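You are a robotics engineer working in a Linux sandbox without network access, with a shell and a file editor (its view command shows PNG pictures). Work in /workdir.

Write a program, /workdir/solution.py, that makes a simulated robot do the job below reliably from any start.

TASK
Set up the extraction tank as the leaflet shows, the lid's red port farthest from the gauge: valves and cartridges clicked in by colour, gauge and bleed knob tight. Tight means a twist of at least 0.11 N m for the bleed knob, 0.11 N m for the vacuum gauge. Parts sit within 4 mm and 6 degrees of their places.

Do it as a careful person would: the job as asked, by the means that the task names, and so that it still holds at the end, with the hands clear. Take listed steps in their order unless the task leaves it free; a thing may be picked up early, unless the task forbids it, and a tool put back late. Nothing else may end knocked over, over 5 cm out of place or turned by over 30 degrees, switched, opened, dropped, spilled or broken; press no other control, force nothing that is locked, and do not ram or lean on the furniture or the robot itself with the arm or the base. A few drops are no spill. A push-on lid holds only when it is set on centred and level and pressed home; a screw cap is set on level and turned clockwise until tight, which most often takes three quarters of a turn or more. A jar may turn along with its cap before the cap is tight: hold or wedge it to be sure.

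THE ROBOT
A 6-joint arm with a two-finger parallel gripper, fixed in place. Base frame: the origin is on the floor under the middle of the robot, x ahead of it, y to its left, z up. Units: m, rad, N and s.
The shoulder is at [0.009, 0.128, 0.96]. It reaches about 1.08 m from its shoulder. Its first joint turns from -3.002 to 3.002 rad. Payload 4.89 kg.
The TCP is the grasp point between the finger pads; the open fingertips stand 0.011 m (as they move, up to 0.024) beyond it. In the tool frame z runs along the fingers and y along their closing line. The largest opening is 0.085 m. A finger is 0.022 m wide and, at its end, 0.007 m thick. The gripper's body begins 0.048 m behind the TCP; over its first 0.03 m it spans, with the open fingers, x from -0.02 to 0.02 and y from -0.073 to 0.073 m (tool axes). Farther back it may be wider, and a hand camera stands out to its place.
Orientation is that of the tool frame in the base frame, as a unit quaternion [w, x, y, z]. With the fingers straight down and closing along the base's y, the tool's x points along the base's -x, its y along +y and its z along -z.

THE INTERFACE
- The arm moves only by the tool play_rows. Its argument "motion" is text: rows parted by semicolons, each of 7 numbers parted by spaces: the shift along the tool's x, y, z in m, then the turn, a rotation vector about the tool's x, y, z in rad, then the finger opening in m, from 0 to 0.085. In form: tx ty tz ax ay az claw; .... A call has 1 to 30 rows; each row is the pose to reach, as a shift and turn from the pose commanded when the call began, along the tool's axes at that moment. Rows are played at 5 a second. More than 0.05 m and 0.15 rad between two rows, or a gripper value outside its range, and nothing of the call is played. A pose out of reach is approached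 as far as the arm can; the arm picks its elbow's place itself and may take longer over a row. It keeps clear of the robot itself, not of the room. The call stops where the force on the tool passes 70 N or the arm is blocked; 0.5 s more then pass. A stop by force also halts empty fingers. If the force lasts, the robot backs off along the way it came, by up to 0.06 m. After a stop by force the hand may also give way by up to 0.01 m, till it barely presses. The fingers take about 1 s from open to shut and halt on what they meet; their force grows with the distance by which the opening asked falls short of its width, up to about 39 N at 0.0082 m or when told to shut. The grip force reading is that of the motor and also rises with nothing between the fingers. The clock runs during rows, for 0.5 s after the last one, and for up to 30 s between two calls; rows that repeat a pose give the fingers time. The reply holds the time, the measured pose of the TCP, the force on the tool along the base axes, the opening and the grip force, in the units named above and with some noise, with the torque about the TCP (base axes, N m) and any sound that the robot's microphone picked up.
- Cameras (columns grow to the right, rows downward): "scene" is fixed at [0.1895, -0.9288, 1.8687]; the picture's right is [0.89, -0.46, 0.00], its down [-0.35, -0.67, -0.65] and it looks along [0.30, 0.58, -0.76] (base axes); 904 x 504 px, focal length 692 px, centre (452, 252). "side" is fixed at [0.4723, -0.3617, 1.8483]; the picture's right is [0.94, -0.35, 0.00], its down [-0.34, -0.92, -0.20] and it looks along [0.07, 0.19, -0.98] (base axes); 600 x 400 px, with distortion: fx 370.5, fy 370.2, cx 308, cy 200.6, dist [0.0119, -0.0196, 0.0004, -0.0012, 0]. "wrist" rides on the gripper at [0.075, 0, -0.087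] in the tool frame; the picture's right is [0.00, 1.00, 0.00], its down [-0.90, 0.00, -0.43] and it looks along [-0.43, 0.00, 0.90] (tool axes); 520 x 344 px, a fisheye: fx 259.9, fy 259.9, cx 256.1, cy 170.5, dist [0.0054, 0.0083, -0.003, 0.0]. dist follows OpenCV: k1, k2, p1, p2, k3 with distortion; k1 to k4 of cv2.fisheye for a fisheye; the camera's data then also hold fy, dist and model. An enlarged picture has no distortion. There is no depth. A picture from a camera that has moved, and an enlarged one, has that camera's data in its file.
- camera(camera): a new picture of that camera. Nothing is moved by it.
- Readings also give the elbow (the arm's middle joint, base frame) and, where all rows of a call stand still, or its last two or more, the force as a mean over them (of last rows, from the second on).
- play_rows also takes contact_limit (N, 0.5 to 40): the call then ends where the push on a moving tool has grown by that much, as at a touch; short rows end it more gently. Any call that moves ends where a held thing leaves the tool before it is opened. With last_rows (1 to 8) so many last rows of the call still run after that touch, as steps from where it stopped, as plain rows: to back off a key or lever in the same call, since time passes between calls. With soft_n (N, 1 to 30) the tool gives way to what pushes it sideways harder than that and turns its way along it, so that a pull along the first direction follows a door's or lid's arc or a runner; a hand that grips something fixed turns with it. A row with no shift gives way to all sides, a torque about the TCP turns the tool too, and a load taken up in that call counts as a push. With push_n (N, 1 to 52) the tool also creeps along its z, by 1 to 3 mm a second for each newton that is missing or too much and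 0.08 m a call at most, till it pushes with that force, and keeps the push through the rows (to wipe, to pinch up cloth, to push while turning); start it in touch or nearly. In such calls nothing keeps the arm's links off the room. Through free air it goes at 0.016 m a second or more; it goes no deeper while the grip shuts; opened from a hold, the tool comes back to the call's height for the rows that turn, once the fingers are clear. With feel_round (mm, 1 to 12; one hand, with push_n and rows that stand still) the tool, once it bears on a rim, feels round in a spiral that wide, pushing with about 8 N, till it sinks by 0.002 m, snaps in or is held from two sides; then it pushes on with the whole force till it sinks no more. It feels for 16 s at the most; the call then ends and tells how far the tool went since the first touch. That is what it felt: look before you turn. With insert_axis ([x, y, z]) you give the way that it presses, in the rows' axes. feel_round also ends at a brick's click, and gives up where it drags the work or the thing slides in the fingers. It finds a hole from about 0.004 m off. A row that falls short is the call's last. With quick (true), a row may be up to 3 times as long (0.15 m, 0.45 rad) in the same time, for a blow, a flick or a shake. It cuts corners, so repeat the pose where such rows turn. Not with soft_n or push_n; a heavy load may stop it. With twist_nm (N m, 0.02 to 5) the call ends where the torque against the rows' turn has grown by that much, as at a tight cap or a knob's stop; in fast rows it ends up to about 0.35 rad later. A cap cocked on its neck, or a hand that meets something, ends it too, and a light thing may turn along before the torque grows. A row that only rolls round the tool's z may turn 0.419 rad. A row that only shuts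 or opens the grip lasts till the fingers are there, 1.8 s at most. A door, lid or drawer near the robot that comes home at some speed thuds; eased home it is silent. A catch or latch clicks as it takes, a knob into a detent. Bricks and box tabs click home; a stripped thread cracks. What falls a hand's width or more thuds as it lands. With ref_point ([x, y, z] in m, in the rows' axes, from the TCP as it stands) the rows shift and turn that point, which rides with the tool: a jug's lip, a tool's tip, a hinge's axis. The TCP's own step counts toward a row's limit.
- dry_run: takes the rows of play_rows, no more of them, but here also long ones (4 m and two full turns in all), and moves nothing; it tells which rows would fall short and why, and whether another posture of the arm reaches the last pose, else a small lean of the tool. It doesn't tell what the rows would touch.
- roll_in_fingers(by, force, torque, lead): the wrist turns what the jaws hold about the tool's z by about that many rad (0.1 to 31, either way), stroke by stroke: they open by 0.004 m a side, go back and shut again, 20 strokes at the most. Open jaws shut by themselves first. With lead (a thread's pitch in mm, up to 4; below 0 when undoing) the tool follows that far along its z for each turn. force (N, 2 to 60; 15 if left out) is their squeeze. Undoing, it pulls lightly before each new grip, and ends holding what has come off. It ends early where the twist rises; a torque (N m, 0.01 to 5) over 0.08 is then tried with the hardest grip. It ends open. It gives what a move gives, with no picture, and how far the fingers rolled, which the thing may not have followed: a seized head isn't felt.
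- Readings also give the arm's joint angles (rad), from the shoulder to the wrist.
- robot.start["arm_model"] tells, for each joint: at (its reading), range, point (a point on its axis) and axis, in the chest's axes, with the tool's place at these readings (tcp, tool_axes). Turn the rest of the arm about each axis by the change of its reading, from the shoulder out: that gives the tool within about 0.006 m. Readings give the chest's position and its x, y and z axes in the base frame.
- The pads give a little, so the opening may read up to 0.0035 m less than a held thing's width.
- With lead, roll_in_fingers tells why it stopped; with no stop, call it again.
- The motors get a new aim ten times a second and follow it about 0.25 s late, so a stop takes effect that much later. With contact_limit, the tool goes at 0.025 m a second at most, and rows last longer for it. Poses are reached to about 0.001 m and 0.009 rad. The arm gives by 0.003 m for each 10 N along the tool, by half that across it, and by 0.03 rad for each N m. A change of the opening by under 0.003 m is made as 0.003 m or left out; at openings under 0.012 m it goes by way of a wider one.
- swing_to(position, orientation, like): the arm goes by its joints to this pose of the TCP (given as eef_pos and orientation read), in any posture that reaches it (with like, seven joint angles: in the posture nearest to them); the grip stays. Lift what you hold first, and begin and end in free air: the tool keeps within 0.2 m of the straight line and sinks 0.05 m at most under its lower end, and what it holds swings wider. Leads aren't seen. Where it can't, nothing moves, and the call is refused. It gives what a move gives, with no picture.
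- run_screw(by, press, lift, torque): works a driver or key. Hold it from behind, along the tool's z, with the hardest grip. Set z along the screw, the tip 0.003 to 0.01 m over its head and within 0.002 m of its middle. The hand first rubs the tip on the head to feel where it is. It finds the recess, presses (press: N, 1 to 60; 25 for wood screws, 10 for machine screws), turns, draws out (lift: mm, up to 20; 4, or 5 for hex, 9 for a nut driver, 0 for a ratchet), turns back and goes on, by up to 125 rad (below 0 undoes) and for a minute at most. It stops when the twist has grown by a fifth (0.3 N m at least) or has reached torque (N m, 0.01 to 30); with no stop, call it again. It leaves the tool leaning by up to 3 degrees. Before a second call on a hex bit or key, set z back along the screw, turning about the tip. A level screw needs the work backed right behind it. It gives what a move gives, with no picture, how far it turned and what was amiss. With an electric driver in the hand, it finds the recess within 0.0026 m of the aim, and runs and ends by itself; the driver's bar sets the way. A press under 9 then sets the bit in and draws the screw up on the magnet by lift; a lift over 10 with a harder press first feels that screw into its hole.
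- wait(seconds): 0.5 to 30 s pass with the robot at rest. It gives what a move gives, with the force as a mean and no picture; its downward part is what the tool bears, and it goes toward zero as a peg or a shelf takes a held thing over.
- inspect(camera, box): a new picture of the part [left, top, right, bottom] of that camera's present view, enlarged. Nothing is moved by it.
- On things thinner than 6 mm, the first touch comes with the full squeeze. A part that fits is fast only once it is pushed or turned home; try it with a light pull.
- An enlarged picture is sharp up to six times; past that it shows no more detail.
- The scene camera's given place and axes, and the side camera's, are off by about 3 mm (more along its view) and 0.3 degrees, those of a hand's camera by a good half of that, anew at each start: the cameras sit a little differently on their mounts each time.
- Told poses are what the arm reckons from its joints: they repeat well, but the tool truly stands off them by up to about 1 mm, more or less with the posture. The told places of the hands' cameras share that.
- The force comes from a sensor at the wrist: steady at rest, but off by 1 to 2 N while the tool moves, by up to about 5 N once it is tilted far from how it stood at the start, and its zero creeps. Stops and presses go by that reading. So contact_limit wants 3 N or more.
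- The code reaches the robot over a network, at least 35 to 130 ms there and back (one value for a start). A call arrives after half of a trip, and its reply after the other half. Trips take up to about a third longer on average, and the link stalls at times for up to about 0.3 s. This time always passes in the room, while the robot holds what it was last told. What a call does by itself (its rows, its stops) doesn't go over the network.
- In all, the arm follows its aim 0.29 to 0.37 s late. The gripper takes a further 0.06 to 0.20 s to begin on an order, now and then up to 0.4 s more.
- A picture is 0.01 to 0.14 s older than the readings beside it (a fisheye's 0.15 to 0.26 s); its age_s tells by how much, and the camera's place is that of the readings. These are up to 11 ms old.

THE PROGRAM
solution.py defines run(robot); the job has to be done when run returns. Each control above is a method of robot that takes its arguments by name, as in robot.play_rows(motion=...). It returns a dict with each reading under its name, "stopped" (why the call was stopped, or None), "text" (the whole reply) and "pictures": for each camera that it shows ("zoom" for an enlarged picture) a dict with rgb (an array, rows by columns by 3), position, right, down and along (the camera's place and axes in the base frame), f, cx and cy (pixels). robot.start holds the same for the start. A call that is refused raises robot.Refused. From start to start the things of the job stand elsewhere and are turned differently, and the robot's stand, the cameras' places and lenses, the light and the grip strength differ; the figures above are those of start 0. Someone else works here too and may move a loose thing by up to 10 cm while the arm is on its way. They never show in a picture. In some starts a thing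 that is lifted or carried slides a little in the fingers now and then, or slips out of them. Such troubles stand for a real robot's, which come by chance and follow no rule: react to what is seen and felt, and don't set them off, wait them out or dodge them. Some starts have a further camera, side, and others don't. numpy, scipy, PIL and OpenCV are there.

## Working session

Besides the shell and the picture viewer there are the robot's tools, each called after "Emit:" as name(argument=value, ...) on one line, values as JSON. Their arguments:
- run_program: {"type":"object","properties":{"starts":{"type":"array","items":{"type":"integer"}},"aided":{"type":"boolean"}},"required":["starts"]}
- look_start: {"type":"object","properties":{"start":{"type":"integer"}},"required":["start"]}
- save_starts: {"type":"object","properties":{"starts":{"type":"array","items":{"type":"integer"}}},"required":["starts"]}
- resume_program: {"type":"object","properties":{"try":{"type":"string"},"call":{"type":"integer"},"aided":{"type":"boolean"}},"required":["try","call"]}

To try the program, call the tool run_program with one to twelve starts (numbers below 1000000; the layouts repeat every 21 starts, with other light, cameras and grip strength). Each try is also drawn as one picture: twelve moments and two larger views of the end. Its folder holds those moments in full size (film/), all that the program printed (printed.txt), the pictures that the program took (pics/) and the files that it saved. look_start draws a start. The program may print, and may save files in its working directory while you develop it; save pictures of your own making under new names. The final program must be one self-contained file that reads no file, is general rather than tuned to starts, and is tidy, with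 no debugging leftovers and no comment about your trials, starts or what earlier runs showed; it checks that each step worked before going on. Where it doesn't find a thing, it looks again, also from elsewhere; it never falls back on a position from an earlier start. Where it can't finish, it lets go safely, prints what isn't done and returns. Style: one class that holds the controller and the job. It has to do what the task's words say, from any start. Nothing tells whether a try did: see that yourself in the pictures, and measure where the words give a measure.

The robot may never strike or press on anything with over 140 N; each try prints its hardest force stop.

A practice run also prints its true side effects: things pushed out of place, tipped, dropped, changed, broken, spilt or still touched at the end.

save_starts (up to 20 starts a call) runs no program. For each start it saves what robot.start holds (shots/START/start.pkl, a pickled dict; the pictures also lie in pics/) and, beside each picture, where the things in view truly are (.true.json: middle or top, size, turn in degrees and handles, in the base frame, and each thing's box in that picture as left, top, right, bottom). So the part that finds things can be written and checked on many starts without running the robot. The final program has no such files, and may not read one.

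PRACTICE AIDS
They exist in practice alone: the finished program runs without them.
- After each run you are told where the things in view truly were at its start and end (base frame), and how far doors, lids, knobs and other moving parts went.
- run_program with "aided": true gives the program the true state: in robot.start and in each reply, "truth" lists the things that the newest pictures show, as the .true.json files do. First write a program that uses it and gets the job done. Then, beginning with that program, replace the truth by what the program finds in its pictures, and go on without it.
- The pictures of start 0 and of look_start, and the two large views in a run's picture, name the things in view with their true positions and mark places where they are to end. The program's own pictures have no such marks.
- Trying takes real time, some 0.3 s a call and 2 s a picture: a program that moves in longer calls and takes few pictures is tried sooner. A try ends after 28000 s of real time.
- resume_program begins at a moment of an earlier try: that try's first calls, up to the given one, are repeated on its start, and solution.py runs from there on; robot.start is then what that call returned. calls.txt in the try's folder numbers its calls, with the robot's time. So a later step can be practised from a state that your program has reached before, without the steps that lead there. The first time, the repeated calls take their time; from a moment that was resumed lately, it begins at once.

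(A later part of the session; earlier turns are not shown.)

View /workdir/dev/va.png

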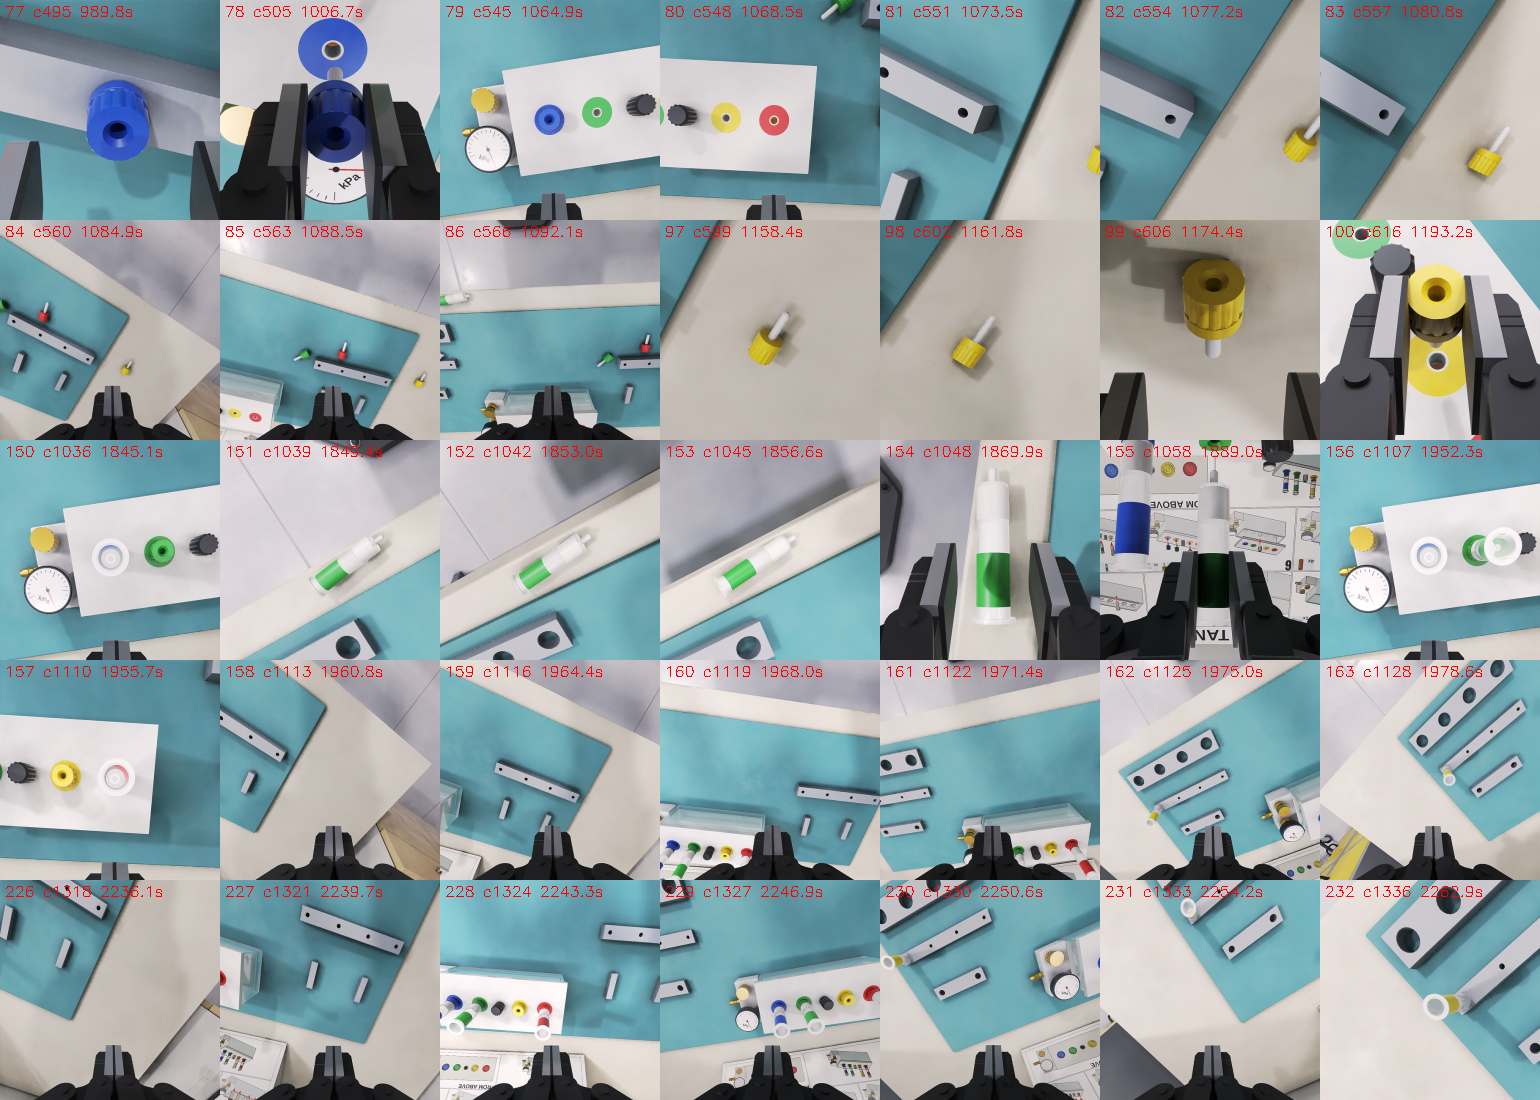

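View /workdir/dev/vb.png

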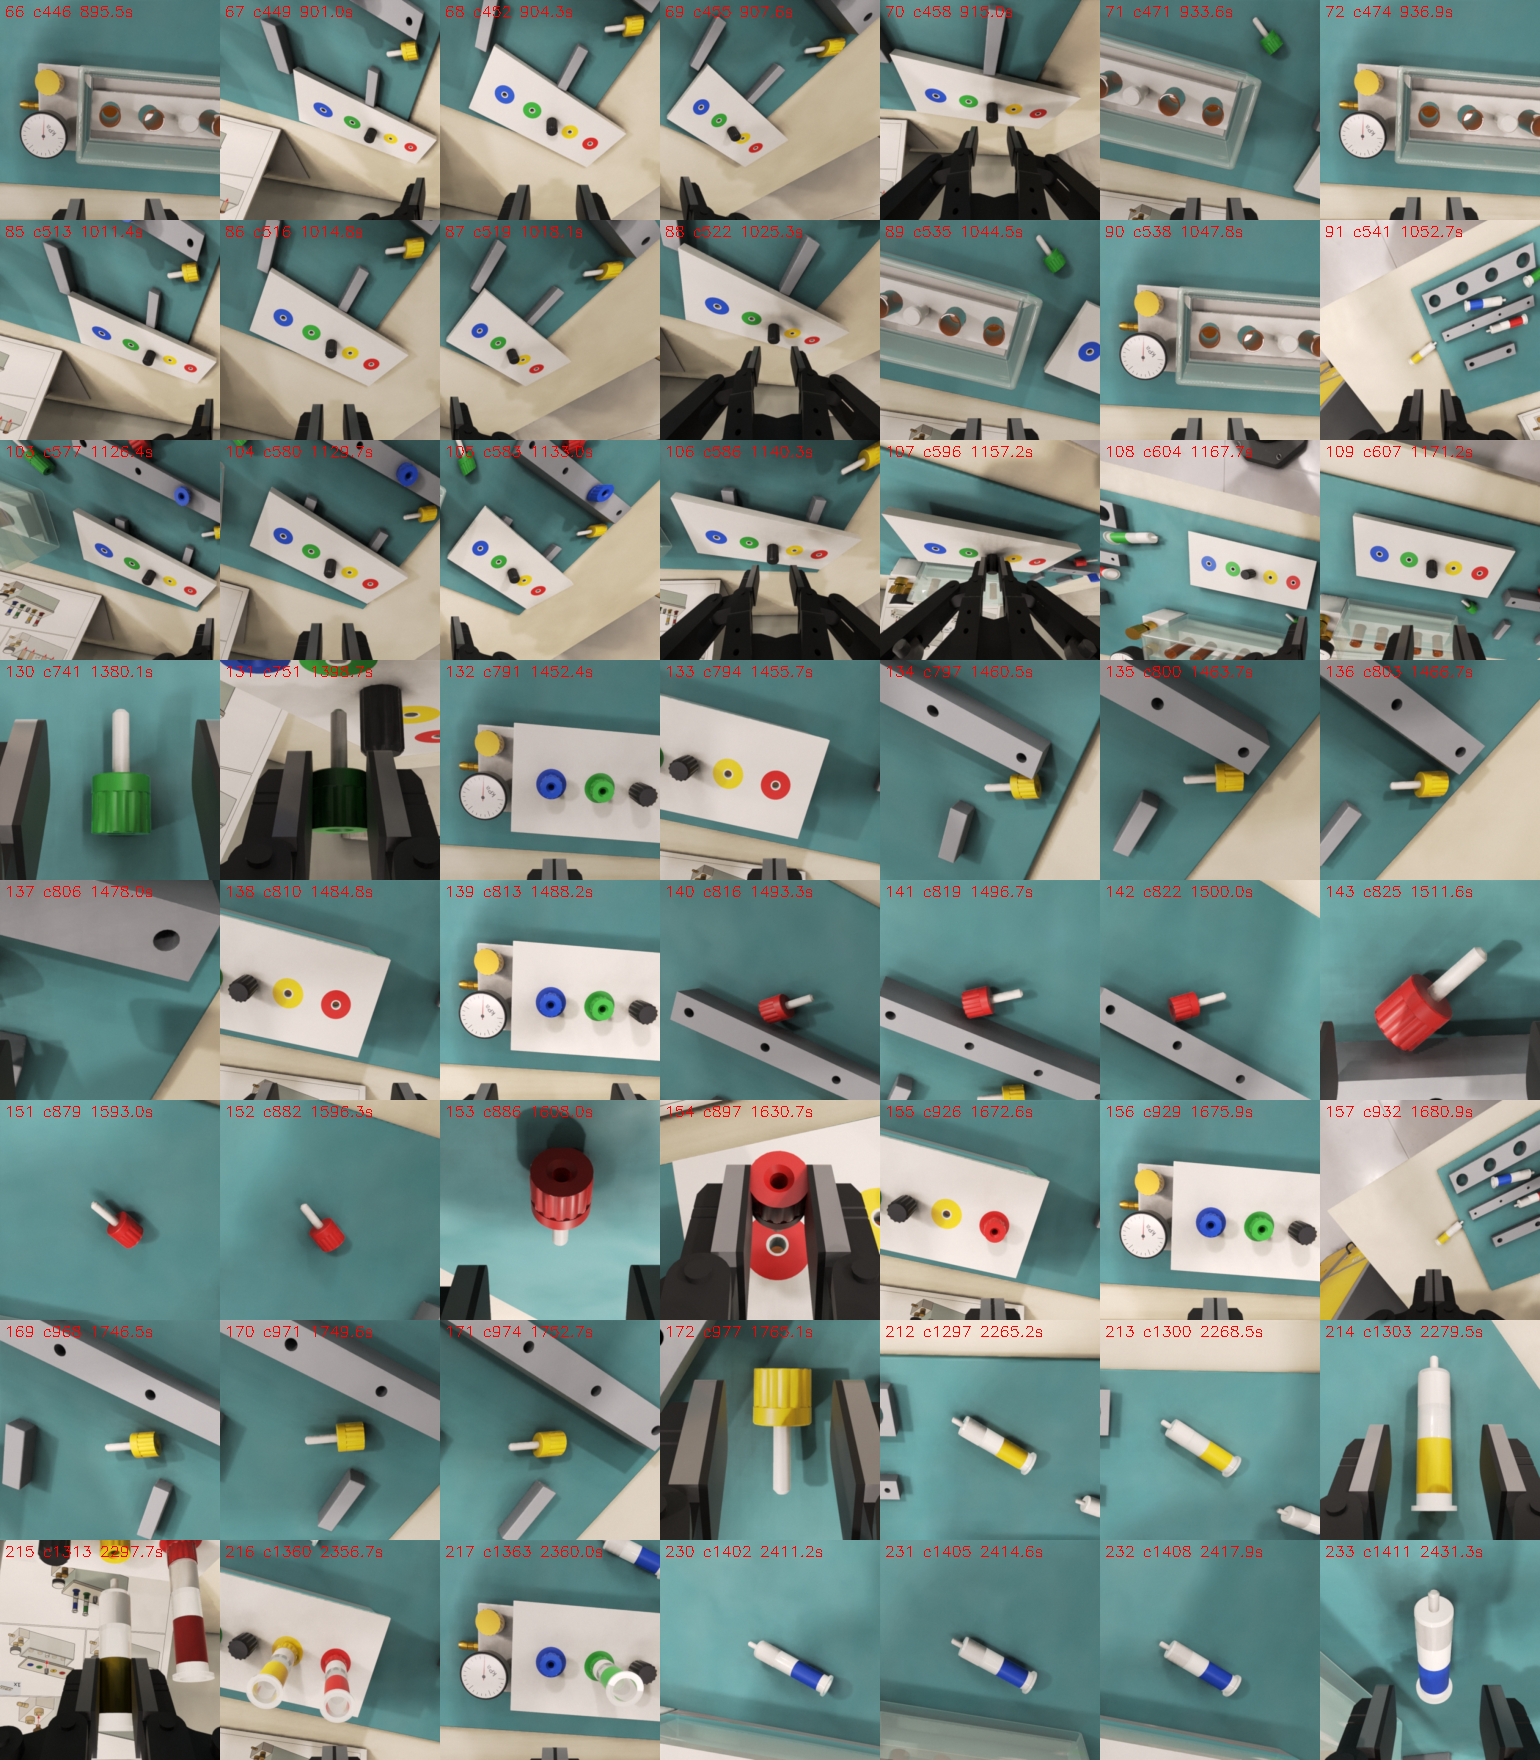

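View /workdir/dev/vc.png

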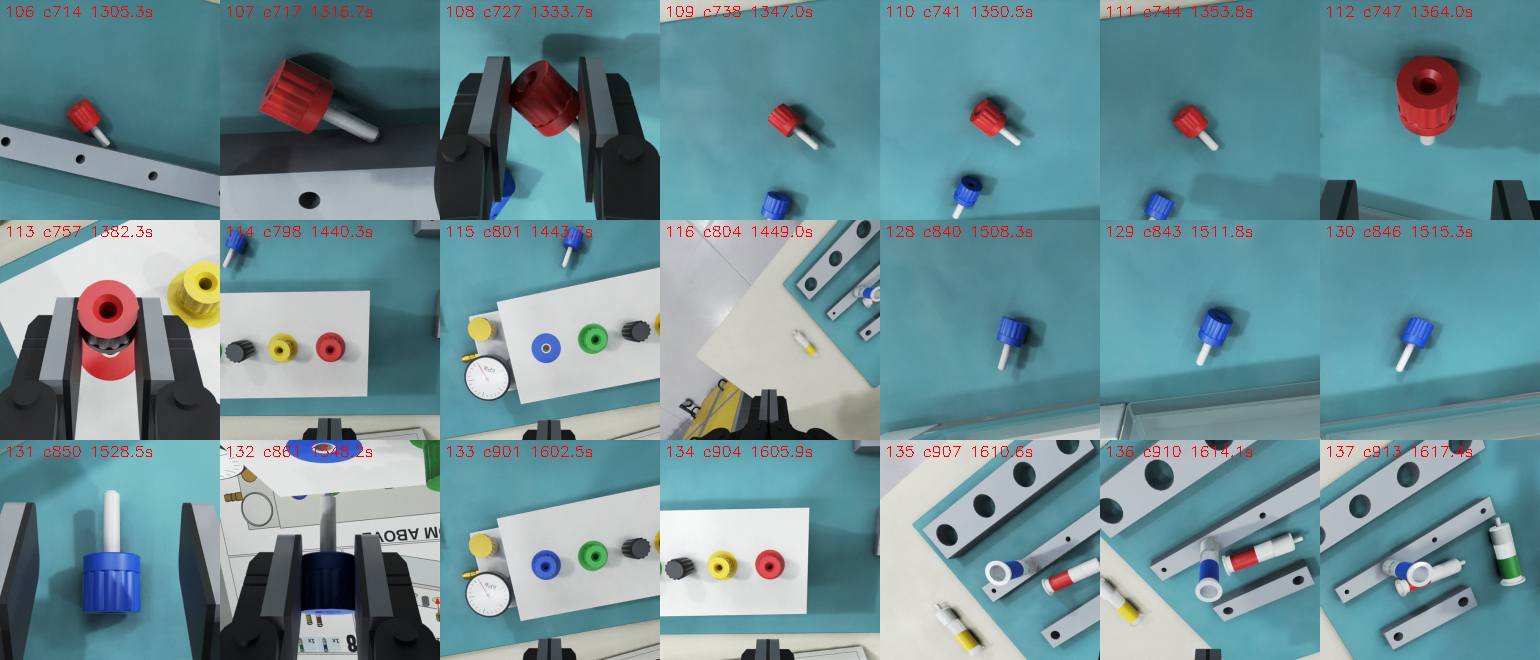

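```bash
cd /workdir
for f in runs/02[789]_*/log.txt runs/032_*/log.txt; do grep -A7 "angle=None" $f | grep -E "angle=None|closed|in hand|lowered|TROUBLE" | sed -E 's/ +tcp \[[^]]*\]//; s/ T \[[^]]*\]//; s/ at \[.*//' | cut -c1-110 | tr '\n' '|' | sed "s#^#$(basename $(dirname $f)): #; s/|\[[0-9|]*\] restage/\n   restage/g"; echo; done | grep . | cut -c1-330; cat dev/notes.py | head -70
```

```text
027_start10: [1347|740] restage upright=False angle=None blue valve w 0.0 F [-0.8 -0.  -0.5]  |[1365|749] closed blue valve w 35.9 F [-0.8 -0.5  0.3]  |[1374|753] in hand blue valve|[1379|758] lowered -0.2 blue valve w 35.9 F [-0.5 -0.3  0.5] in row 3: the force on the tool changed by as muc
   restage upright=False angle=None green cartridge w 0.0 F [-0.8 -0.2 -0.5]  |[1702|975] closed green cartridge w 74.0 F [-0.7 -0.5  0.5]  |[1712|979] in hand green cartridge|[1714|981] lowered -1.8 green cartridge w 74.0 F [-1.4 -0.6  3.6]  |
027_start12: [1248|604] restage upright=False angle=None blue valve w 0.0 F [-1.2  0.4 -0.7]  |[1270|613] closed blue valve w 36.0 F [-0.6 -0.3 -0.5]  |[1280|617] in hand blue valve|[1285|621] lowered -0.6 blue valve w 36.0 F [-0.5 -0.9 -0.5] in row 3: the force on the tool changed by as muc
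   restage upright=False angle=None red valve w 0.0 F [-1.   0.5 -0.6]  |[1434|705] closed red valve w 36.0 F [-0.6 -0.1 -0.2]  |[1443|709] in hand red valve|[1450|714] lowered -0.9 red valve w 36.0 F [-0.7 -0.5 -0.3] in row 3: the force on the tool changed by as much|
027_start18: [1606|904] restage upright=False angle=None red cartridge w 0.0 F [0.3 1.2 0.4]  |[1626|913] closed red cartridge w 73.9 F [-0.3  1.   2. ]  |[1636|917] in hand red cartridge|[1642|922] lowered -2.1 red cartridge w 73.9 F [0.1 0.7 0.5] in row 3: the force on the tool changed by as muc
   restage upright=False angle=None blue cartridge w 0.0 F [0.2 1.2 0.1]  |[1771|1007] closed blue cartridge w 73.9 F [-0.   0.8  0.2]  |[1781|1011] in hand blue cartridge|[1787|1016] lowered 0.4 blue cartridge w 73.9 F [0.3 0.9 0.6] in row 3: the force on the tool changed by as mu|
027_start19: [1135|560] restage upright=False angle=None yellow valve w 0.0 F [-0.4  0.4  0.3]  |[1155|569] closed yellow valve w 36.0 F [-0.2  0.5  0.5]  |[1168|574] in hand yellow valve|[1174|579] lowered -0.1 yellow valve w 36.0 F [-0.6  0.3  0.7] in row 3: the force on the tool changed by as m
   restage upright=False angle=None red valve w 0.0 F [-0.1  0.7  0.2]  |[1303|654] TROUBLE the red valve is no longer where it was w 55.5 F [0.1 0.5 0.4]  
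   restage upright=False angle=None red valve w 0.0 F [-0.1  0.5 -0.2]  |[1576|807] closed red valve w 37.2 F [-0.2  0.2  0.3]  |[1586|811] in hand red valve|[1592|816] lowered -0.5 red valve w 37.2 F [-0.2  0.1  0.3] in row 3: the force on the tool changed by as much
   restage upright=False angle=None blue cartridge w 0.0 F [-0.3  0.4  0.1]  |[1957|1028] closed blue cartridge w 66.0 F [-0.7 -0.   0.4]  |[1969|1033] in hand blue cartridge|[1975|1038] lowered 0.5 blue cartridge w 66.0 F [-0.7  0.1  1.1] in row 3: the force on the tool changed by as|
027_start6: [1348|639] restage upright=False angle=None red valve w 0.0 F [-0.2 -0.4 -0. ]  |[1369|648] closed red valve w 22.6 F [-0.1 -0.5  0.4]  |[1379|652] in hand red valve|[1386|657] lowered 0.1 red valve w 22.6 F [-0.1 -0.4  0.6] in row 3: the force on the tool changed by as much 
   restage upright=False angle=None red cartridge w 0.0 F [-1.  -1.3  0.2]  |[2017|1010] closed red cartridge w 74.0 F [-0.6 -0.9  1.4]  |[2030|1015] in hand red cartridge|[2038|1020] lowered 0.2 red cartridge w 74.0 F [-0.3 -0.9  0.8] in row 3: the force on the tool changed by as |
027_start9: [1291|637] restage upright=False angle=None blue valve w 0.0 F [-0.8  0.5  0.4]  |[1312|646] closed blue valve w 37.2 F [-0.3  0.4  0.9]  |[1321|650] in hand blue valve|[1327|655] lowered -0.0 blue valve w 37.2 F [-0.2  0.   0.1] in row 3: the force on the tool changed by as muc
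   restage upright=False angle=None blue valve w 0.0 F [-0.6  0.2  0.1]  |[1463|731] closed blue valve w 35.6 F [0.1 0.5 0.1]  |[1471|735] in hand blue valve|[1478|740] lowered -0.6 blue valve w 35.6 F [-0.3  0.4 -0.1] in row 3: the force on the tool changed by as muc
   restage upright=False angle=None red valve w 0.0 F [-0.5  0.5 -0.1]  |[1610|816] closed red valve w 36.0 F [-0.3  0.4  0.7]  |[1620|820] in hand red valve|[1626|825] lowered -0.2 red valve w 35.6 F [0.3 0.2 0.2] in row 3: the force on the tool changed by as much a 
   restage upright=False angle=None blue cartridge w 0.0 F [-0.6  0.1 -0.8]  |[2304|1205] closed blue cartridge w 74.0 F [-1.2  0.2  0.8]  |[2317|1210] in hand blue cartridge|[2324|1215] lowered -0.8 blue cartridge w 74.0 F [-0.7  0.1 -0.2] in row 3: the force on the tool changed by a|
028_start0: [1042|555] restage upright=False angle=None red valve w 0.0 F [0.8 0.1 0.1]  |[1062|564] closed red valve w 37.1 F [ 1.4 -0.1  0.6]  |[1070|568] in hand red valve|[1076|573] lowered 0.2 red valve w 37.1 F [ 0.8 -0.8  0.7] in row 3: the force on the tool changed by as much 
   restage upright=False angle=None yellow valve w 0.0 F [ 0.8 -0.5 -0.4]  |[1308|731] closed yellow valve w 35.6 F [ 0.8 -0.8  0.2]  |[1318|735] in hand yellow valve|[1322|740] lowered 0.0 yellow valve w 35.6 F [ 1.2 -1.2  0.5] in row 3: the force on the tool changed by as mu|
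028_start11: [1974|1145] restage upright=False angle=None red cartridge w 0.0 F [ 0.8 -0.1 -1.4]  |[1998|1154] closed red cartridge w 67.2 F [ 0.7  0.3 -0.7]  |[2008|1158] in hand red cartridge|[2014|1163] lowered 0.0 red cartridge w 67.2 F [ 1.5  0.  -0.3] in row 3: the force on the tool changed by as |
028_start13: [1645|954] restage upright=False angle=None blue cartridge w 0.0 F [-1.  -0.6 -0. ]  |[1667|963] closed blue cartridge w 74.0 F [-0.8 -1.   0.8]  |[1677|967] in hand blue cartridge|[1683|972] lowered 0.6 blue cartridge w 74.0 F [-0.4 -1.2  0.1] in row 3: the force on the tool changed by as 
   restage upright=False angle=None green cartridge w 0.0 F [-0.6 -1.6  0.4]  |[1829|1069] closed green cartridge w 74.0 F [-0.6 -1.1  0.4]  |[1839|1073] in hand green cartridge|[1844|1078] lowered -2.8 green cartridge w 74.0 F [-0.5 -0.5 -0.8]  |
028_start16: [1255|641] restage upright=False angle=None blue valve w 0.0 F [-1.2  1.8 -0.7]  |[1276|650] closed blue valve w 36.1 F [-0.9  0.8 -0.9]  |[1285|654] in hand blue valve|[1288|656] lowered -0.3 blue valve w 36.1 F [-1.5  1.5  0. ] in row 3: the force on the tool changed by as muc
   restage upright=False angle=None red valve w 0.0 F [-2.4  1.9 -0.8]  |[1430|740] closed red valve w 22.8 F [-7.5  2.8  0.4]  |[1439|744] in hand red valve|[1445|749] lowered -1.5 red valve w 22.8 F [-1.3  1.7 -0.2] in row 3: the force on the tool changed by as much|
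028_start17: [1067|553] restage upright=False angle=None blue valve w 26.0 F [ 0.2 -0.1 -1. ]  |[1087|562] closed blue valve w 37.2 F [-0.3  0.3 -0.6]  |[1096|566] in hand blue valve|[1101|571] lowered 0.5 blue valve w 37.2 F [0.3 0.2 0.2] in row 3: the force on the tool changed by as much a 
   restage upright=False angle=None blue cartridge w 0.0 F [ 1.   0.  -1.2]  |[1570|871] closed blue cartridge w 73.9 F [0.4 0.4 0.8]  |[1580|875] in hand blue cartridge|[1585|880] lowered 0.2 blue cartridge w 73.9 F [0.6 0.  0.1] in row 3: the force on the tool changed by as muc
   restage upright=False angle=None green cartridge w 0.0 F [ 0.6  0.1 -0.3]  |[1721|969] closed green cartridge w 66.8 F [-0.3  0.5 -0.6]  |[1731|973] in hand green cartridge|[1736|978] lowered 0.5 green cartridge w 66.8 F [ 0.1  0.2 -1. ] in row 3: the force on the tool changed by as|
028_start23: [1585|906] restage upright=False angle=None blue cartridge w 0.0 F [-0.5 -1.  -0.2]  |[1608|915] closed blue cartridge w 74.0 F [ 0.3 -1.   0.6]  |[1619|920] in hand blue cartridge|[1624|925] lowered 0.1 blue cartridge w 74.0 F [-0.2 -0.5  0.8] in row 3: the force on the tool changed by as |
028_start26: [1038|557] restage upright=False angle=None red valve w 0.0 F [-0.5  0.4 -0.1]  |[1058|565] closed red valve w 36.1 F [-0.9  0.3 -0.3]  |[1067|569] in hand red valve|[1072|574] lowered 0.1 red valve w 36.1 F [-0.5  0.2  0.1] in row 3: the force on the tool changed by as much 
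   restage upright=False angle=None yellow valve w 0.0 F [-0.4  0.4 -0.3]  |[1200|654] closed yellow valve w 36.1 F [-0.8  0.4  0.2]  |[1209|658] in hand yellow valve|[1214|663] lowered 0.6 yellow valve w 36.1 F [-0.5 -0.1  0.4] in row 3: the force on the tool changed by as mu
   restage upright=False angle=None red cartridge w 0.0 F [ 0.1  0.8 -0. ]  |[1428|803] closed red cartridge w 73.9 F [-0.4  0.8  0.2]  |[1437|807] in hand red cartridge|[1442|812] lowered -0.3 red cartridge w 73.9 F [-0.4  0.9  0.1] in row 3: the force on the tool changed by as 
   restage upright=False angle=None blue cartridge w 0.0 F [ 0.   0.7 -0.2]  |[1582|904] closed blue cartridge w 73.9 F [-0.3  0.9  0.1]  |[1593|909] in hand blue cartridge|[1598|914] lowered -0.4 blue cartridge w 73.9 F [-0.4  1.3  0.1] in row 3: the force on the tool changed by as|
028_start35: [1280|680] restage upright=False angle=None green valve w 0.0 F [ 0.4  0.5 -0.9]  |[1301|689] closed green valve w 35.9 F [ 1.5  0.8 -0.4]  |[1309|693] in hand green valve|[1315|698] lowered 0.4 green valve w 35.9 F [ 1.2 -0.2  0.3] in row 3: the force on the tool changed by as muc
   restage upright=False angle=None yellow valve w 0.0 F [ 1.2  0.5 -0.5]  |[1435|777] closed yellow valve w 37.2 F [ 0.9  0.2 -0.2]  |[1444|781] in hand yellow valve|[1450|786] lowered -0.8 yellow valve w 37.2 F [1.6 0.3 1.3] in row 3: the force on the tool changed by as much
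   restage upright=False angle=None red valve w 34.4 F [ 0.7  0.6 -0.6]  |[1515|824] closed red valve w 21.3 F [ 0.5  0.3 -0.2]  |[1524|828] in hand red valve|[1529|833] lowered -0.5 red valve w 17.3 F [1.4 0.5 0.2] in row 4: the force on the tool changed by as much a 
   restage upright=False angle=None blue cartridge w 0.0 F [ 1.6  0.7 -1.7]  |[1881|1056] closed blue cartridge w 73.5 F [ 1.1  0.7 -0.2]  |[1890|1060] in hand blue cartridge|[1895|1065] lowered -2.0 blue cartridge w 73.5 F [0.7 1.1 2.1]  
   restage upright=False angle=None red cartridge w 0.0 F [ 0.7  0.9 -1.6]  |[2131|1220] closed red cartridge w 73.9 F [0.8 0.4 0. ]  |[2141|1224] in hand red cartridge|[2146|1229] lowered -0.7 red cartridge w 73.9 F [ 0.9  0.2 -0.9] in row 3: the force on the tool changed by as|
028_start36: [1527|816] restage upright=False angle=None yellow valve w 0.0 F [-0.6  0.7  0.6]  |[1548|825] closed yellow valve w 21.1 F [-0.4  0.7  0.3]  |[1558|829] in hand yellow valve|[1563|834] lowered 0.2 yellow valve w 17.3 F [0.2 0.4 1.1] in row 3: the force on the tool changed by as much 
   restage upright=False angle=None blue cartridge w 0.0 F [ 0.3  1.  -0.4]  |[1690|914] closed blue cartridge w 73.9 F [-0.1  0.9  0.1]  |[1699|918] in hand blue cartridge|[1705|923] lowered 0.0 blue cartridge w 73.9 F [-0.1  1.4  0.2] in row 3: the force on the tool changed by as |
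028_start7: [1515|819] restage upright=False angle=None blue valve w 0.0 F [-0.5  0.5 -0.5]  |[1533|826] closed blue valve w 37.2 F [-0.9 -0.5  0.2]  |[1541|828] TROUBLE the arm stopped in row 22: the held thing left the tool; the commanded pose is now the meas|
029_start22: [1064|554] restage upright=False angle=None yellow valve w 0.0 F [-0.3 -0.1 -0.2]  |[1086|563] closed yellow valve w 35.7 F [-0.2 -0.4  0.1]  |[1095|567] in hand yellow valve|[1100|572] lowered 0.7 yellow valve w 35.7 F [ 0.1 -0.1  0. ] in row 3: the force on the tool changed by as mu
   restage upright=False angle=None blue cartridge w 0.0 F [-0.1  0.1 -0.2]  |[1437|789] closed blue cartridge w 67.2 F [-0.5  0.1  0.4]  |[1446|793] in hand blue cartridge|[1452|798] lowered -0.4 blue cartridge w 67.2 F [-0.4 -0.3  0.5] in row 3: the force on the tool changed by as
   restage upright=False angle=None red cartridge w 0.0 F [-0.7 -0.  -0.3]  |[1888|1080] closed red cartridge w 73.9 F [-0.5 -0.1  0.4]  |[1898|1084] in hand red cartridge|[1904|1089] lowered 0.2 red cartridge w 73.9 F [-0.6 -1.1  0.8] in row 3: the force on the tool changed by as |
029_start25: [1404|745] restage upright=False angle=None blue valve w 0.0 F [-2.7  0.6  0.3]  |[1427|754] closed blue valve w 37.1 F [-1.1 -0.   0.7]  |[1436|758] in hand blue valve|[1442|763] lowered 0.5 blue valve w 36.5 F [-1.2  0.2  0.8] in row 3: the force on the tool changed by as much
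   restage upright=False angle=None red cartridge w 0.0 F [-0.8  0.9 -0.3]  |[1685|914] closed red cartridge w 73.9 F [-0.7  0.3  0.3]  |[1696|918] in hand red cartridge|[1702|923] lowered 0.3 red cartridge w 73.9 F [-0.7  0.7  0.6] in row 3: the force on the tool changed by as m|
029_start27: [1290|715] restage upright=False angle=None red valve w 0.0 F [0.1 0.4 0.2]  |[1310|724] closed red valve w 37.3 F [0.4 0.3 0.3]  |[1318|728] in hand red valve|[1323|733] lowered 0.2 red valve w 37.3 F [0.6 0.3 0.5] in row 3: the force on the tool changed by as much a 
   restage upright=False angle=None red cartridge w 0.0 F [0.1 0.5 0.1]  |[1567|888] closed red cartridge w 73.9 F [-0.3  0.5  2.2]  |[1577|892] in hand red cartridge|[1582|897] lowered 1.0 red cartridge w 73.9 F [0.1 1.1 0.5] in row 3: the force on the tool changed by as much|
029_start30: [1199|626] restage upright=False angle=None blue valve w 0.0 F [ 0.1 -0.  -0.5]  |[1221|635] closed blue valve w 37.1 F [-0.2 -0.4  0.2]  |[1230|639] in hand blue valve|[1236|644] lowered 0.3 blue valve w 37.1 F [-0.4  0.1  0.1] in row 3: the force on the tool changed by as much
   restage upright=False angle=None red valve w 0.0 F [-0.1 -0.  -0.2]  |[1368|727] closed red valve w 36.0 F [-0.4 -0.6  0.4]  |[1376|731] in hand red valve|[1382|736] lowered 0.9 red valve w 16.8 F [-0.3 -0.2 -0.1] in row 3: the force on the tool changed by as much 
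   restage upright=False angle=None blue cartridge w 33.9 F [ 0.1  0.3 -0.4]  |[1695|934] closed blue cartridge w 73.9 F [-0.2 -0.2  0. ]  |[1706|939] in hand blue cartridge|[1712|944] lowered 0.4 blue cartridge w 73.9 F [-0.6 -0.4  0.2] in row 3: the force on the tool changed by as |
029_start31: [1326|736] restage upright=False angle=None blue valve w 0.0 F [ 0.5  1.3 -0.7]  |[1345|742] closed blue valve w 36.0 F [-0.   1.1  0.2]  |[1354|746] in hand blue valve|[1359|751] lowered 0.5 blue valve w 36.0 F [0.2 1.2 0.4] in row 3: the force on the tool changed by as much a 
   restage upright=False angle=None green cartridge w 0.0 F [ 0.7  1.5 -0.7]  |[1676|964] closed green cartridge w 74.0 F [-0.2  1.1  1.7]  |[1686|968] in hand green cartridge|[1691|973] lowered -0.8 green cartridge w 74.0 F [-0.3  1.4  0.9] in row 3: the force on the tool changed by a|
029_start33: [1053|558] restage upright=False angle=None blue valve w 0.0 F [-0.6 -0.4  0.2]  |[1067|561] TROUBLE the blue valve is no longer where it was w 54.0 F [-0.1 -0.2  0.4]  
   restage upright=False angle=None red valve w 54.0 F [-0.7 -0.2  0.3]  |[1110|586] closed red valve w 36.0 F [-0.7 -0.4  1.1]  |[1118|590] in hand red valve|[1124|595] lowered -0.3 red valve w 36.0 F [-0.1 -0.6  1.1] in row 3: the force on the tool changed by as much|
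029_start39: [1888|1030] restage upright=False angle=None red cartridge w 0.0 F [-0.3  0.7  0.1]  |[1910|1039] closed red cartridge w 74.1 F [-0.3 -0.3 -0.1]  |[1920|1043] in hand red cartridge|[1925|1048] lowered -0.5 red cartridge w 74.1 F [-0.5 -0.1  0.5] in row 3: the force on the tool changed by as
   restage upright=False angle=None blue cartridge w 0.0 F [-0.1 -0.4 -0.5]  |[2063|1140] closed blue cartridge w 74.1 F [-0.5 -0.3 -0.2]  |[2074|1144] in hand blue cartridge|[2079|1149] lowered -2.2 blue cartridge w 74.1 F [-0.3 -0.8  1. ]  |
032_start42: [1177|592] restage upright=False angle=None vial 2 w 12.9 F [ 1.  -0.6 -1. ]  |[1201|601] closed vial 2 w 55.9 F [ 0.5 -0.6 -0.1]  |[1210|605] in hand vial 2|[1215|610] lowered -0.0 vial 2 w 55.9 F [ 0.3  0.  -0.2] in row 3: the force on the tool changed by as much a 
   restage upright=False angle=None red valve w 0.0 F [ 0.4 -0.4 -0.3]  |[1646|871] closed red valve w 37.2 F [0.3 0.2 0.2]  |[1655|875] in hand red valve|[1660|880] lowered 0.4 red valve w 37.2 F [ 0.6 -0.1  0.5] in row 3: the force on the tool changed by as much 
   restage upright=False angle=None yellow valve w 0.0 F [ 0.1 -0.4  0.2]  |[1794|962] closed yellow valve w 35.7 F [-0.2  0.2  0.5]  |[1803|966] in hand yellow valve|[1808|971] lowered 0.6 yellow valve w 35.3 F [ 1.2 -0.2  0.2] in row 3: the force on the tool changed by as mu|
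032_start44: [2102|1199] restage upright=False angle=None blue cartridge w 0.0 F [-0.4  1.1 -0.3]  |[2125|1208] closed blue cartridge w 73.9 F [0.  1.3 0.5]  |[2136|1211] TROUBLE injected drop w 0.0 F [-0.5  1.1 -0.1]  |
032_start47: [1640|872] restage upright=False angle=None red valve w 0.0 F [ 0.  -1.   0.2]  |[1663|881] closed red valve w 36.1 F [ 0.4 -0.6  0.6]  |[1670|884] TROUBLE injected drop w 0.0 F [ 0.1 -0.2  0.1]  
   restage upright=False angle=None yellow valve w 12.9 F [-0.1 -1.2 -0.4]  |[1714|910] closed yellow valve w 36.1 F [ 0.2 -0.6 -0.4]  |[1723|914] in hand yellow valve|[1728|919] lowered 0.2 yellow valve w 36.1 F [ 0.3 -0.5 -0.1] in row 3: the force on the tool changed by as mu
   restage upright=False angle=None red cartridge w 0.0 F [ 0.6 -1.7 -0.2]  |[3019|1717] closed red cartridge w 74.1 F [ 0.2 -1.6  0.8]  |[3028|1721] in hand red cartridge|[3033|1726] lowered 0.3 red cartridge w 74.1 F [-0.2 -1.5  0.6] in row 3: the force on the tool changed by as 
   restage upright=False angle=None blue cartridge w 0.0 F [-0.1 -0.9  0.1]  |[3174|1821] closed blue cartridge w 74.1 F [ 0.  -0.8 -0. ]  |[3187|1825] TROUBLE injected drop w 0.0 F [-0.5 -0.9  0.9]  |
032_start48: [1969|1028] restage upright=False angle=None red valve w 0.0 F [1.  0.2 1.2]  |[1990|1037] closed red valve w 37.2 F [1.3 0.3 1.7]  |[1998|1041] in hand red valve|[2004|1046] lowered -0.5 red valve w 37.2 F [ 1.2 -0.5  2.2] in row 3: the force on the tool changed by as muc
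   restage upright=False angle=None red cartridge w 12.8 F [1.  0.  1.2]  |[2616|1416] closed red cartridge w 74.0 F [1.2 0.2 3.1]  |[2626|1420] in hand red cartridge|[2632|1425] lowered -0.7 red cartridge w 74.0 F [ 1.5 -0.4  1.9] in row 3: the force on the tool changed by as|
032_start54: [238|129] restage upright=False angle=None bleed knob w 12.9 F [-0.   0.5  0. ]  |[262|138] closed bleed knob w 26.1 F [ 0.1 -0.   1.2]  |[271|142] in hand bleed knob|[277|147] lowered 0.2 bleed knob w 26.1 F [ 0.8 -1.   1.9] in row 3: the force on the tool changed by as much 
   restage upright=False angle=None red valve w 0.0 F [-0.1 -0.3 -0.5]  |[1783|925] closed red valve w 36.0 F [ 0.  -0.3  0.4]  |[1791|929] in hand red valve|[1797|934] lowered 0.7 red valve w 36.0 F [ 0.8 -0.9 -0.2] in row 3: the force on the tool changed by as much 
   restage upright=False angle=None blue valve w 0.0 F [ 1.   0.2 -0.7]  |[1946|1023] closed blue valve w 36.0 F [-0.1 -0.2 -0.3]  |[1955|1027] in hand blue valve|[1961|1032] lowered 0.3 blue valve w 36.0 F [ 0.2 -0.1  0.1] in row 3: the force on the tool changed by as muc|
032_start57: [2246|1232] restage upright=False angle=None yellow valve w 0.0 F [-1.   0.3  0.3]  |[2265|1241] closed yellow valve w 21.6 F [-0.7  1.2  0.8]  |[2275|1245] in hand yellow valve|[2280|1250] lowered 0.6 yellow valve w 21.6 F [-0.1  1.2  1.2] in row 3: the force on the tool changed by as m
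   restage upright=False angle=None blue cartridge w 12.9 F [-0.3  1.2  0.9]  |[3298|1813] closed blue cartridge w 74.1 F [-1.4  0.6  1.5]  |[3307|1817] in hand blue cartridge|[3312|1822] lowered 1.2 blue cartridge w 74.1 F [-1.2  0.3  1.7] in row 3: the force on the tool changed by as|
032_start59: [2038|1052] restage upright=False angle=None blue valve w 0.0 F [-1.4 -0.2 -0.1]  |[2060|1061] closed blue valve w 37.3 F [-0.9  0.2  1.9]  |[2069|1065] in hand blue valve|[2075|1070] lowered 0.7 blue valve w 37.3 F [-1.   0.1  0.3] in row 3: the force on the tool changed by as muc
   restage upright=False angle=None yellow valve w 12.7 F [-1.5 -0.6 -0.1]  |[2254|1179] closed yellow valve w 37.3 F [-1.6 -0.7  0.7]  |[2265|1182] TROUBLE injected drop w 0.0 F [-1.3 -0.4  0.8]  
   restage upright=False angle=None green cartridge w 0.0 F [-0.9 -0.6  1. ]  |[2580|1376] closed green cartridge w 74.0 F [-1.1 -0.2  1.4]  |[2591|1380] in hand green cartridge|[2596|1385] lowered 0.3 green cartridge w 74.0 F [-1.  -0.5  1.5] in row 3: the force on the tool changed by a
   restage upright=False angle=None blue cartridge w 0.0 F [-1.1  0.1  0.9]  |[2748|1479] closed blue cartridge w 48.9 F [3.9 0.8 5.2]  |[2749|1480] TROUBLE the blue cartridge did not come up w 48.9 F [-1.2 -0.6  0.2] in row 5: the force on the to
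   restage upright=False angle=None blue cartridge w 84.5 F [-1.1 -0.3  0.7]  |[2799|1508] closed blue cartridge w 67.2 F [-1.1 -0.1  1. ]  |[2813|1512] TROUBLE injected drop w 0.0 F [-1.2 -0.2  1.3]  |
032_start61: [526|239] restage upright=False angle=None vacuum gauge w 12.8 F [-0.2  0.6 -0.2]  |[558|248] closed vacuum gauge w 43.5 F [-0.3  0.1 -0.1]  |[566|252] in hand vacuum gauge|[572|257] lowered 0.5 vacuum gauge w 43.5 F [0.7 0.9 0.1] in row 3: the force on the tool changed by as much a
   restage upright=False angle=None yellow valve w 0.0 F [-0.7  0.1  0. ]  |[1688|881] closed yellow valve w 36.0 F [-0.   0.8  0.4]  |[1698|884] TROUBLE injected drop w 0.0 F [-0.1  0.5  1.4]  
   restage upright=False angle=None red valve w 12.8 F [-0.2  0.4  0.4]  |[1743|910] closed red valve w 36.8 F [0.6 0.3 0.8]  |[1752|914] in hand red valve|[1758|920] lowered 4.7 red valve w 36.8 F [0.9 0.7 2.1] in row 3: the force on the tool changed by as much a 
   restage upright=False angle=None yellow valve w 0.0 F [-0.2  0.8  0.4]  |[2094|1119] closed yellow valve w 16.8 F [0.2 0.4 0.9]  |[2102|1123] in hand yellow valve|[2106|1127] lowered -0.2 yellow valve w 16.8 F [-0.1  0.3  0.6] in row 3: the force on the tool changed by as 
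   restage upright=False angle=None blue cartridge w 12.8 F [-0.9  0.8  0.6]  |[2586|1427] closed blue cartridge w 65.9 F [-1.   1.3  2.7]  |[2596|1431] in hand blue cartridge|[2598|1433] lowered 1.3 blue cartridge w 65.9 F [-0.7  0.8  1.7] in row 3: the force on the tool changed by as|
import json, os, pickle, base64, zlib
_count = [0]
_calls = [0]
def _tname(n):
    if n.startswith('vial ') and n != 'vial holder': return 'collecting vial'
    return {'lid': 'tank lid'}.get(n, n.replace(' valve', ' flow valve'))
_STD = ('clock', 'eef_pos', 'orientation', 'ft_force', 'mean force', 'torque', 'width', 'grip_force', 'joint', 'elbow', 'chest', 'stopped in', 'stops so far')
def _note(self, what, thing=None, pose=None, quality=None, views=(), before=None):
    out = f"[{self.reply.get('clock', 0):.0f}|{_calls[0]}] {what} {thing.name if thing else ''}"
    if pose is not None:
        c = apply(pose, thing.model.middle)
        out += f' at {(c * 1e3).round(1)} tilt {np.degrees(lean(pose)):.1f} q {quality:.2f}'
        if before is not None:
            d = inverse(before) @ pose
            out += f' moved {((apply(d, thing.model.middle) - thing.model.middle) * 1e3).round(1)} {np.degrees(rotation_vector(d)).round(1)}'
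        T = [t for t in (getattr(self, 'truth', None) or []) if t['name'] == _tname(thing.name)]
        if T:
            t = min(T, key=lambda t: np.linalg.norm(c - t['centre']))
            out += f" | err {((c - t['centre']) * 1e3).round(1)} tilt {t.get('tilt')}"
    elif not views:
        r = self.reply
        out += f" tcp {(self.tool[:3, 3] * 1e3).round(1)} w {self.width * 1e3:.1f} F {self.force.round(1)} T {r['torque']} {(r['stopped'] or '')[8:60]} "
        out += ' / '.join(l for l in r['text'].split('\n') if not l.startswith(_STD))[:300]
    if views:
        ims = []
        for v in views:
            im = v.rgb.copy()
            if pose is not None:
                e = visible_edges(thing.model, apply(inverse(pose), v.camera[:3, 3]), 5 * v.pixel)
                for p in project(v, apply(pose, e[:, :3])):
                    cv2.circle(im, tuple(int(x) for x in np.round(p)), 1, (255, 0, 255), -1)
            ims.append(cv2.resize(im, (520, 520)))
        _count[0] += 1
        name = f"n{_count[0]:03d}_{what.split()[0]}_{thing.name.replace(' ', '') if thing else ''}"
        cv2.imwrite(name + '.jpg', np.hstack(ims)[..., ::-1])
        if KEEP_VIEWS:
            pickle.dump(dict(pose=pose, before=before, name=thing and thing.name, gains=self.gains, mat=self.mat, tank=self.tank.pose, truth=getattr(self, 'truth', None),
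                             things={n: (t.pose, t.placed) for n, t in self.things.items()},
                             views=[dict(jpg=cv2.imencode('.jpg', v.rgb, [1, 97])[1], told=v.camera, f=v.f, centre=v.centre, pixel=v.pixel, clear=zlib.compress(v.clear.tobytes()), tool=v.tool, unclaimed=zlib.compress(v.unclaimed.tobytes())) for v in views]), open(name + '.pkl', 'wb'))
        out += f' ({_count[0]})'
    LOG.write(out + '\n'); LOG.flush()
KEEP_VIEWS = True
LOG = open('log.txt', 'w')
def log(*a):
    LOG.write(' '.join(str(x) for x in a) + '\n'); LOG.flush()
TankSetup.note = _note
class _Spy:
    def __init__(self, robot, job): self.__dict__.update(_r=robot, _j=job)
    def __getattr__(self, name):
        f = getattr(self._r, name)
        if not callable(f) or name == 'Refused': return f
        def call(**k):
            r = f(**k)
            _calls[0] += 1
            if r.get('truth'): self._j.truth = r['truth']
            extra = [l for l in r['text'].split('\n') if 'sound' in l or 'heard' in l or 'left the tool' in l or 'short' in l or 'blocked' in l or 'passed' in l or 'feel_round' in k and ('went' in l or 'stopped in' in l)]
            if extra: log(f'    call {_calls[0]} {name}:', ' / '.join(extra)[:250])
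            return r
        return call
def _save(self, tag):
    state = {k: v for k, v in self.__dict__.items() if k not in ('robot', 'things', 'tank', 'lid', 'holder', 'reply', 'lens', 'truth', 'held')}
    state['lens'] = {k: (v if k != 'rgb' else np.zeros(v.shape[:2] + (0,))) for k, v in self.lens.items()}
    state['_things'] = {n: {k: v for k, v in vars(t).items() if k != 'model'} for n, t in self.things.items()}
    state['_calls'] = _calls[0]
    pickle.dump(state, open(f'cp{_calls[0]:04d}.state', 'wb'))
    log(f'== checkpoint {_calls[0]} {tag}')
_init = TankSetup.__init__
def _new_init(self, robot):
    global RESUME
    if not robot.start.get('clock'): RESUME = None
```

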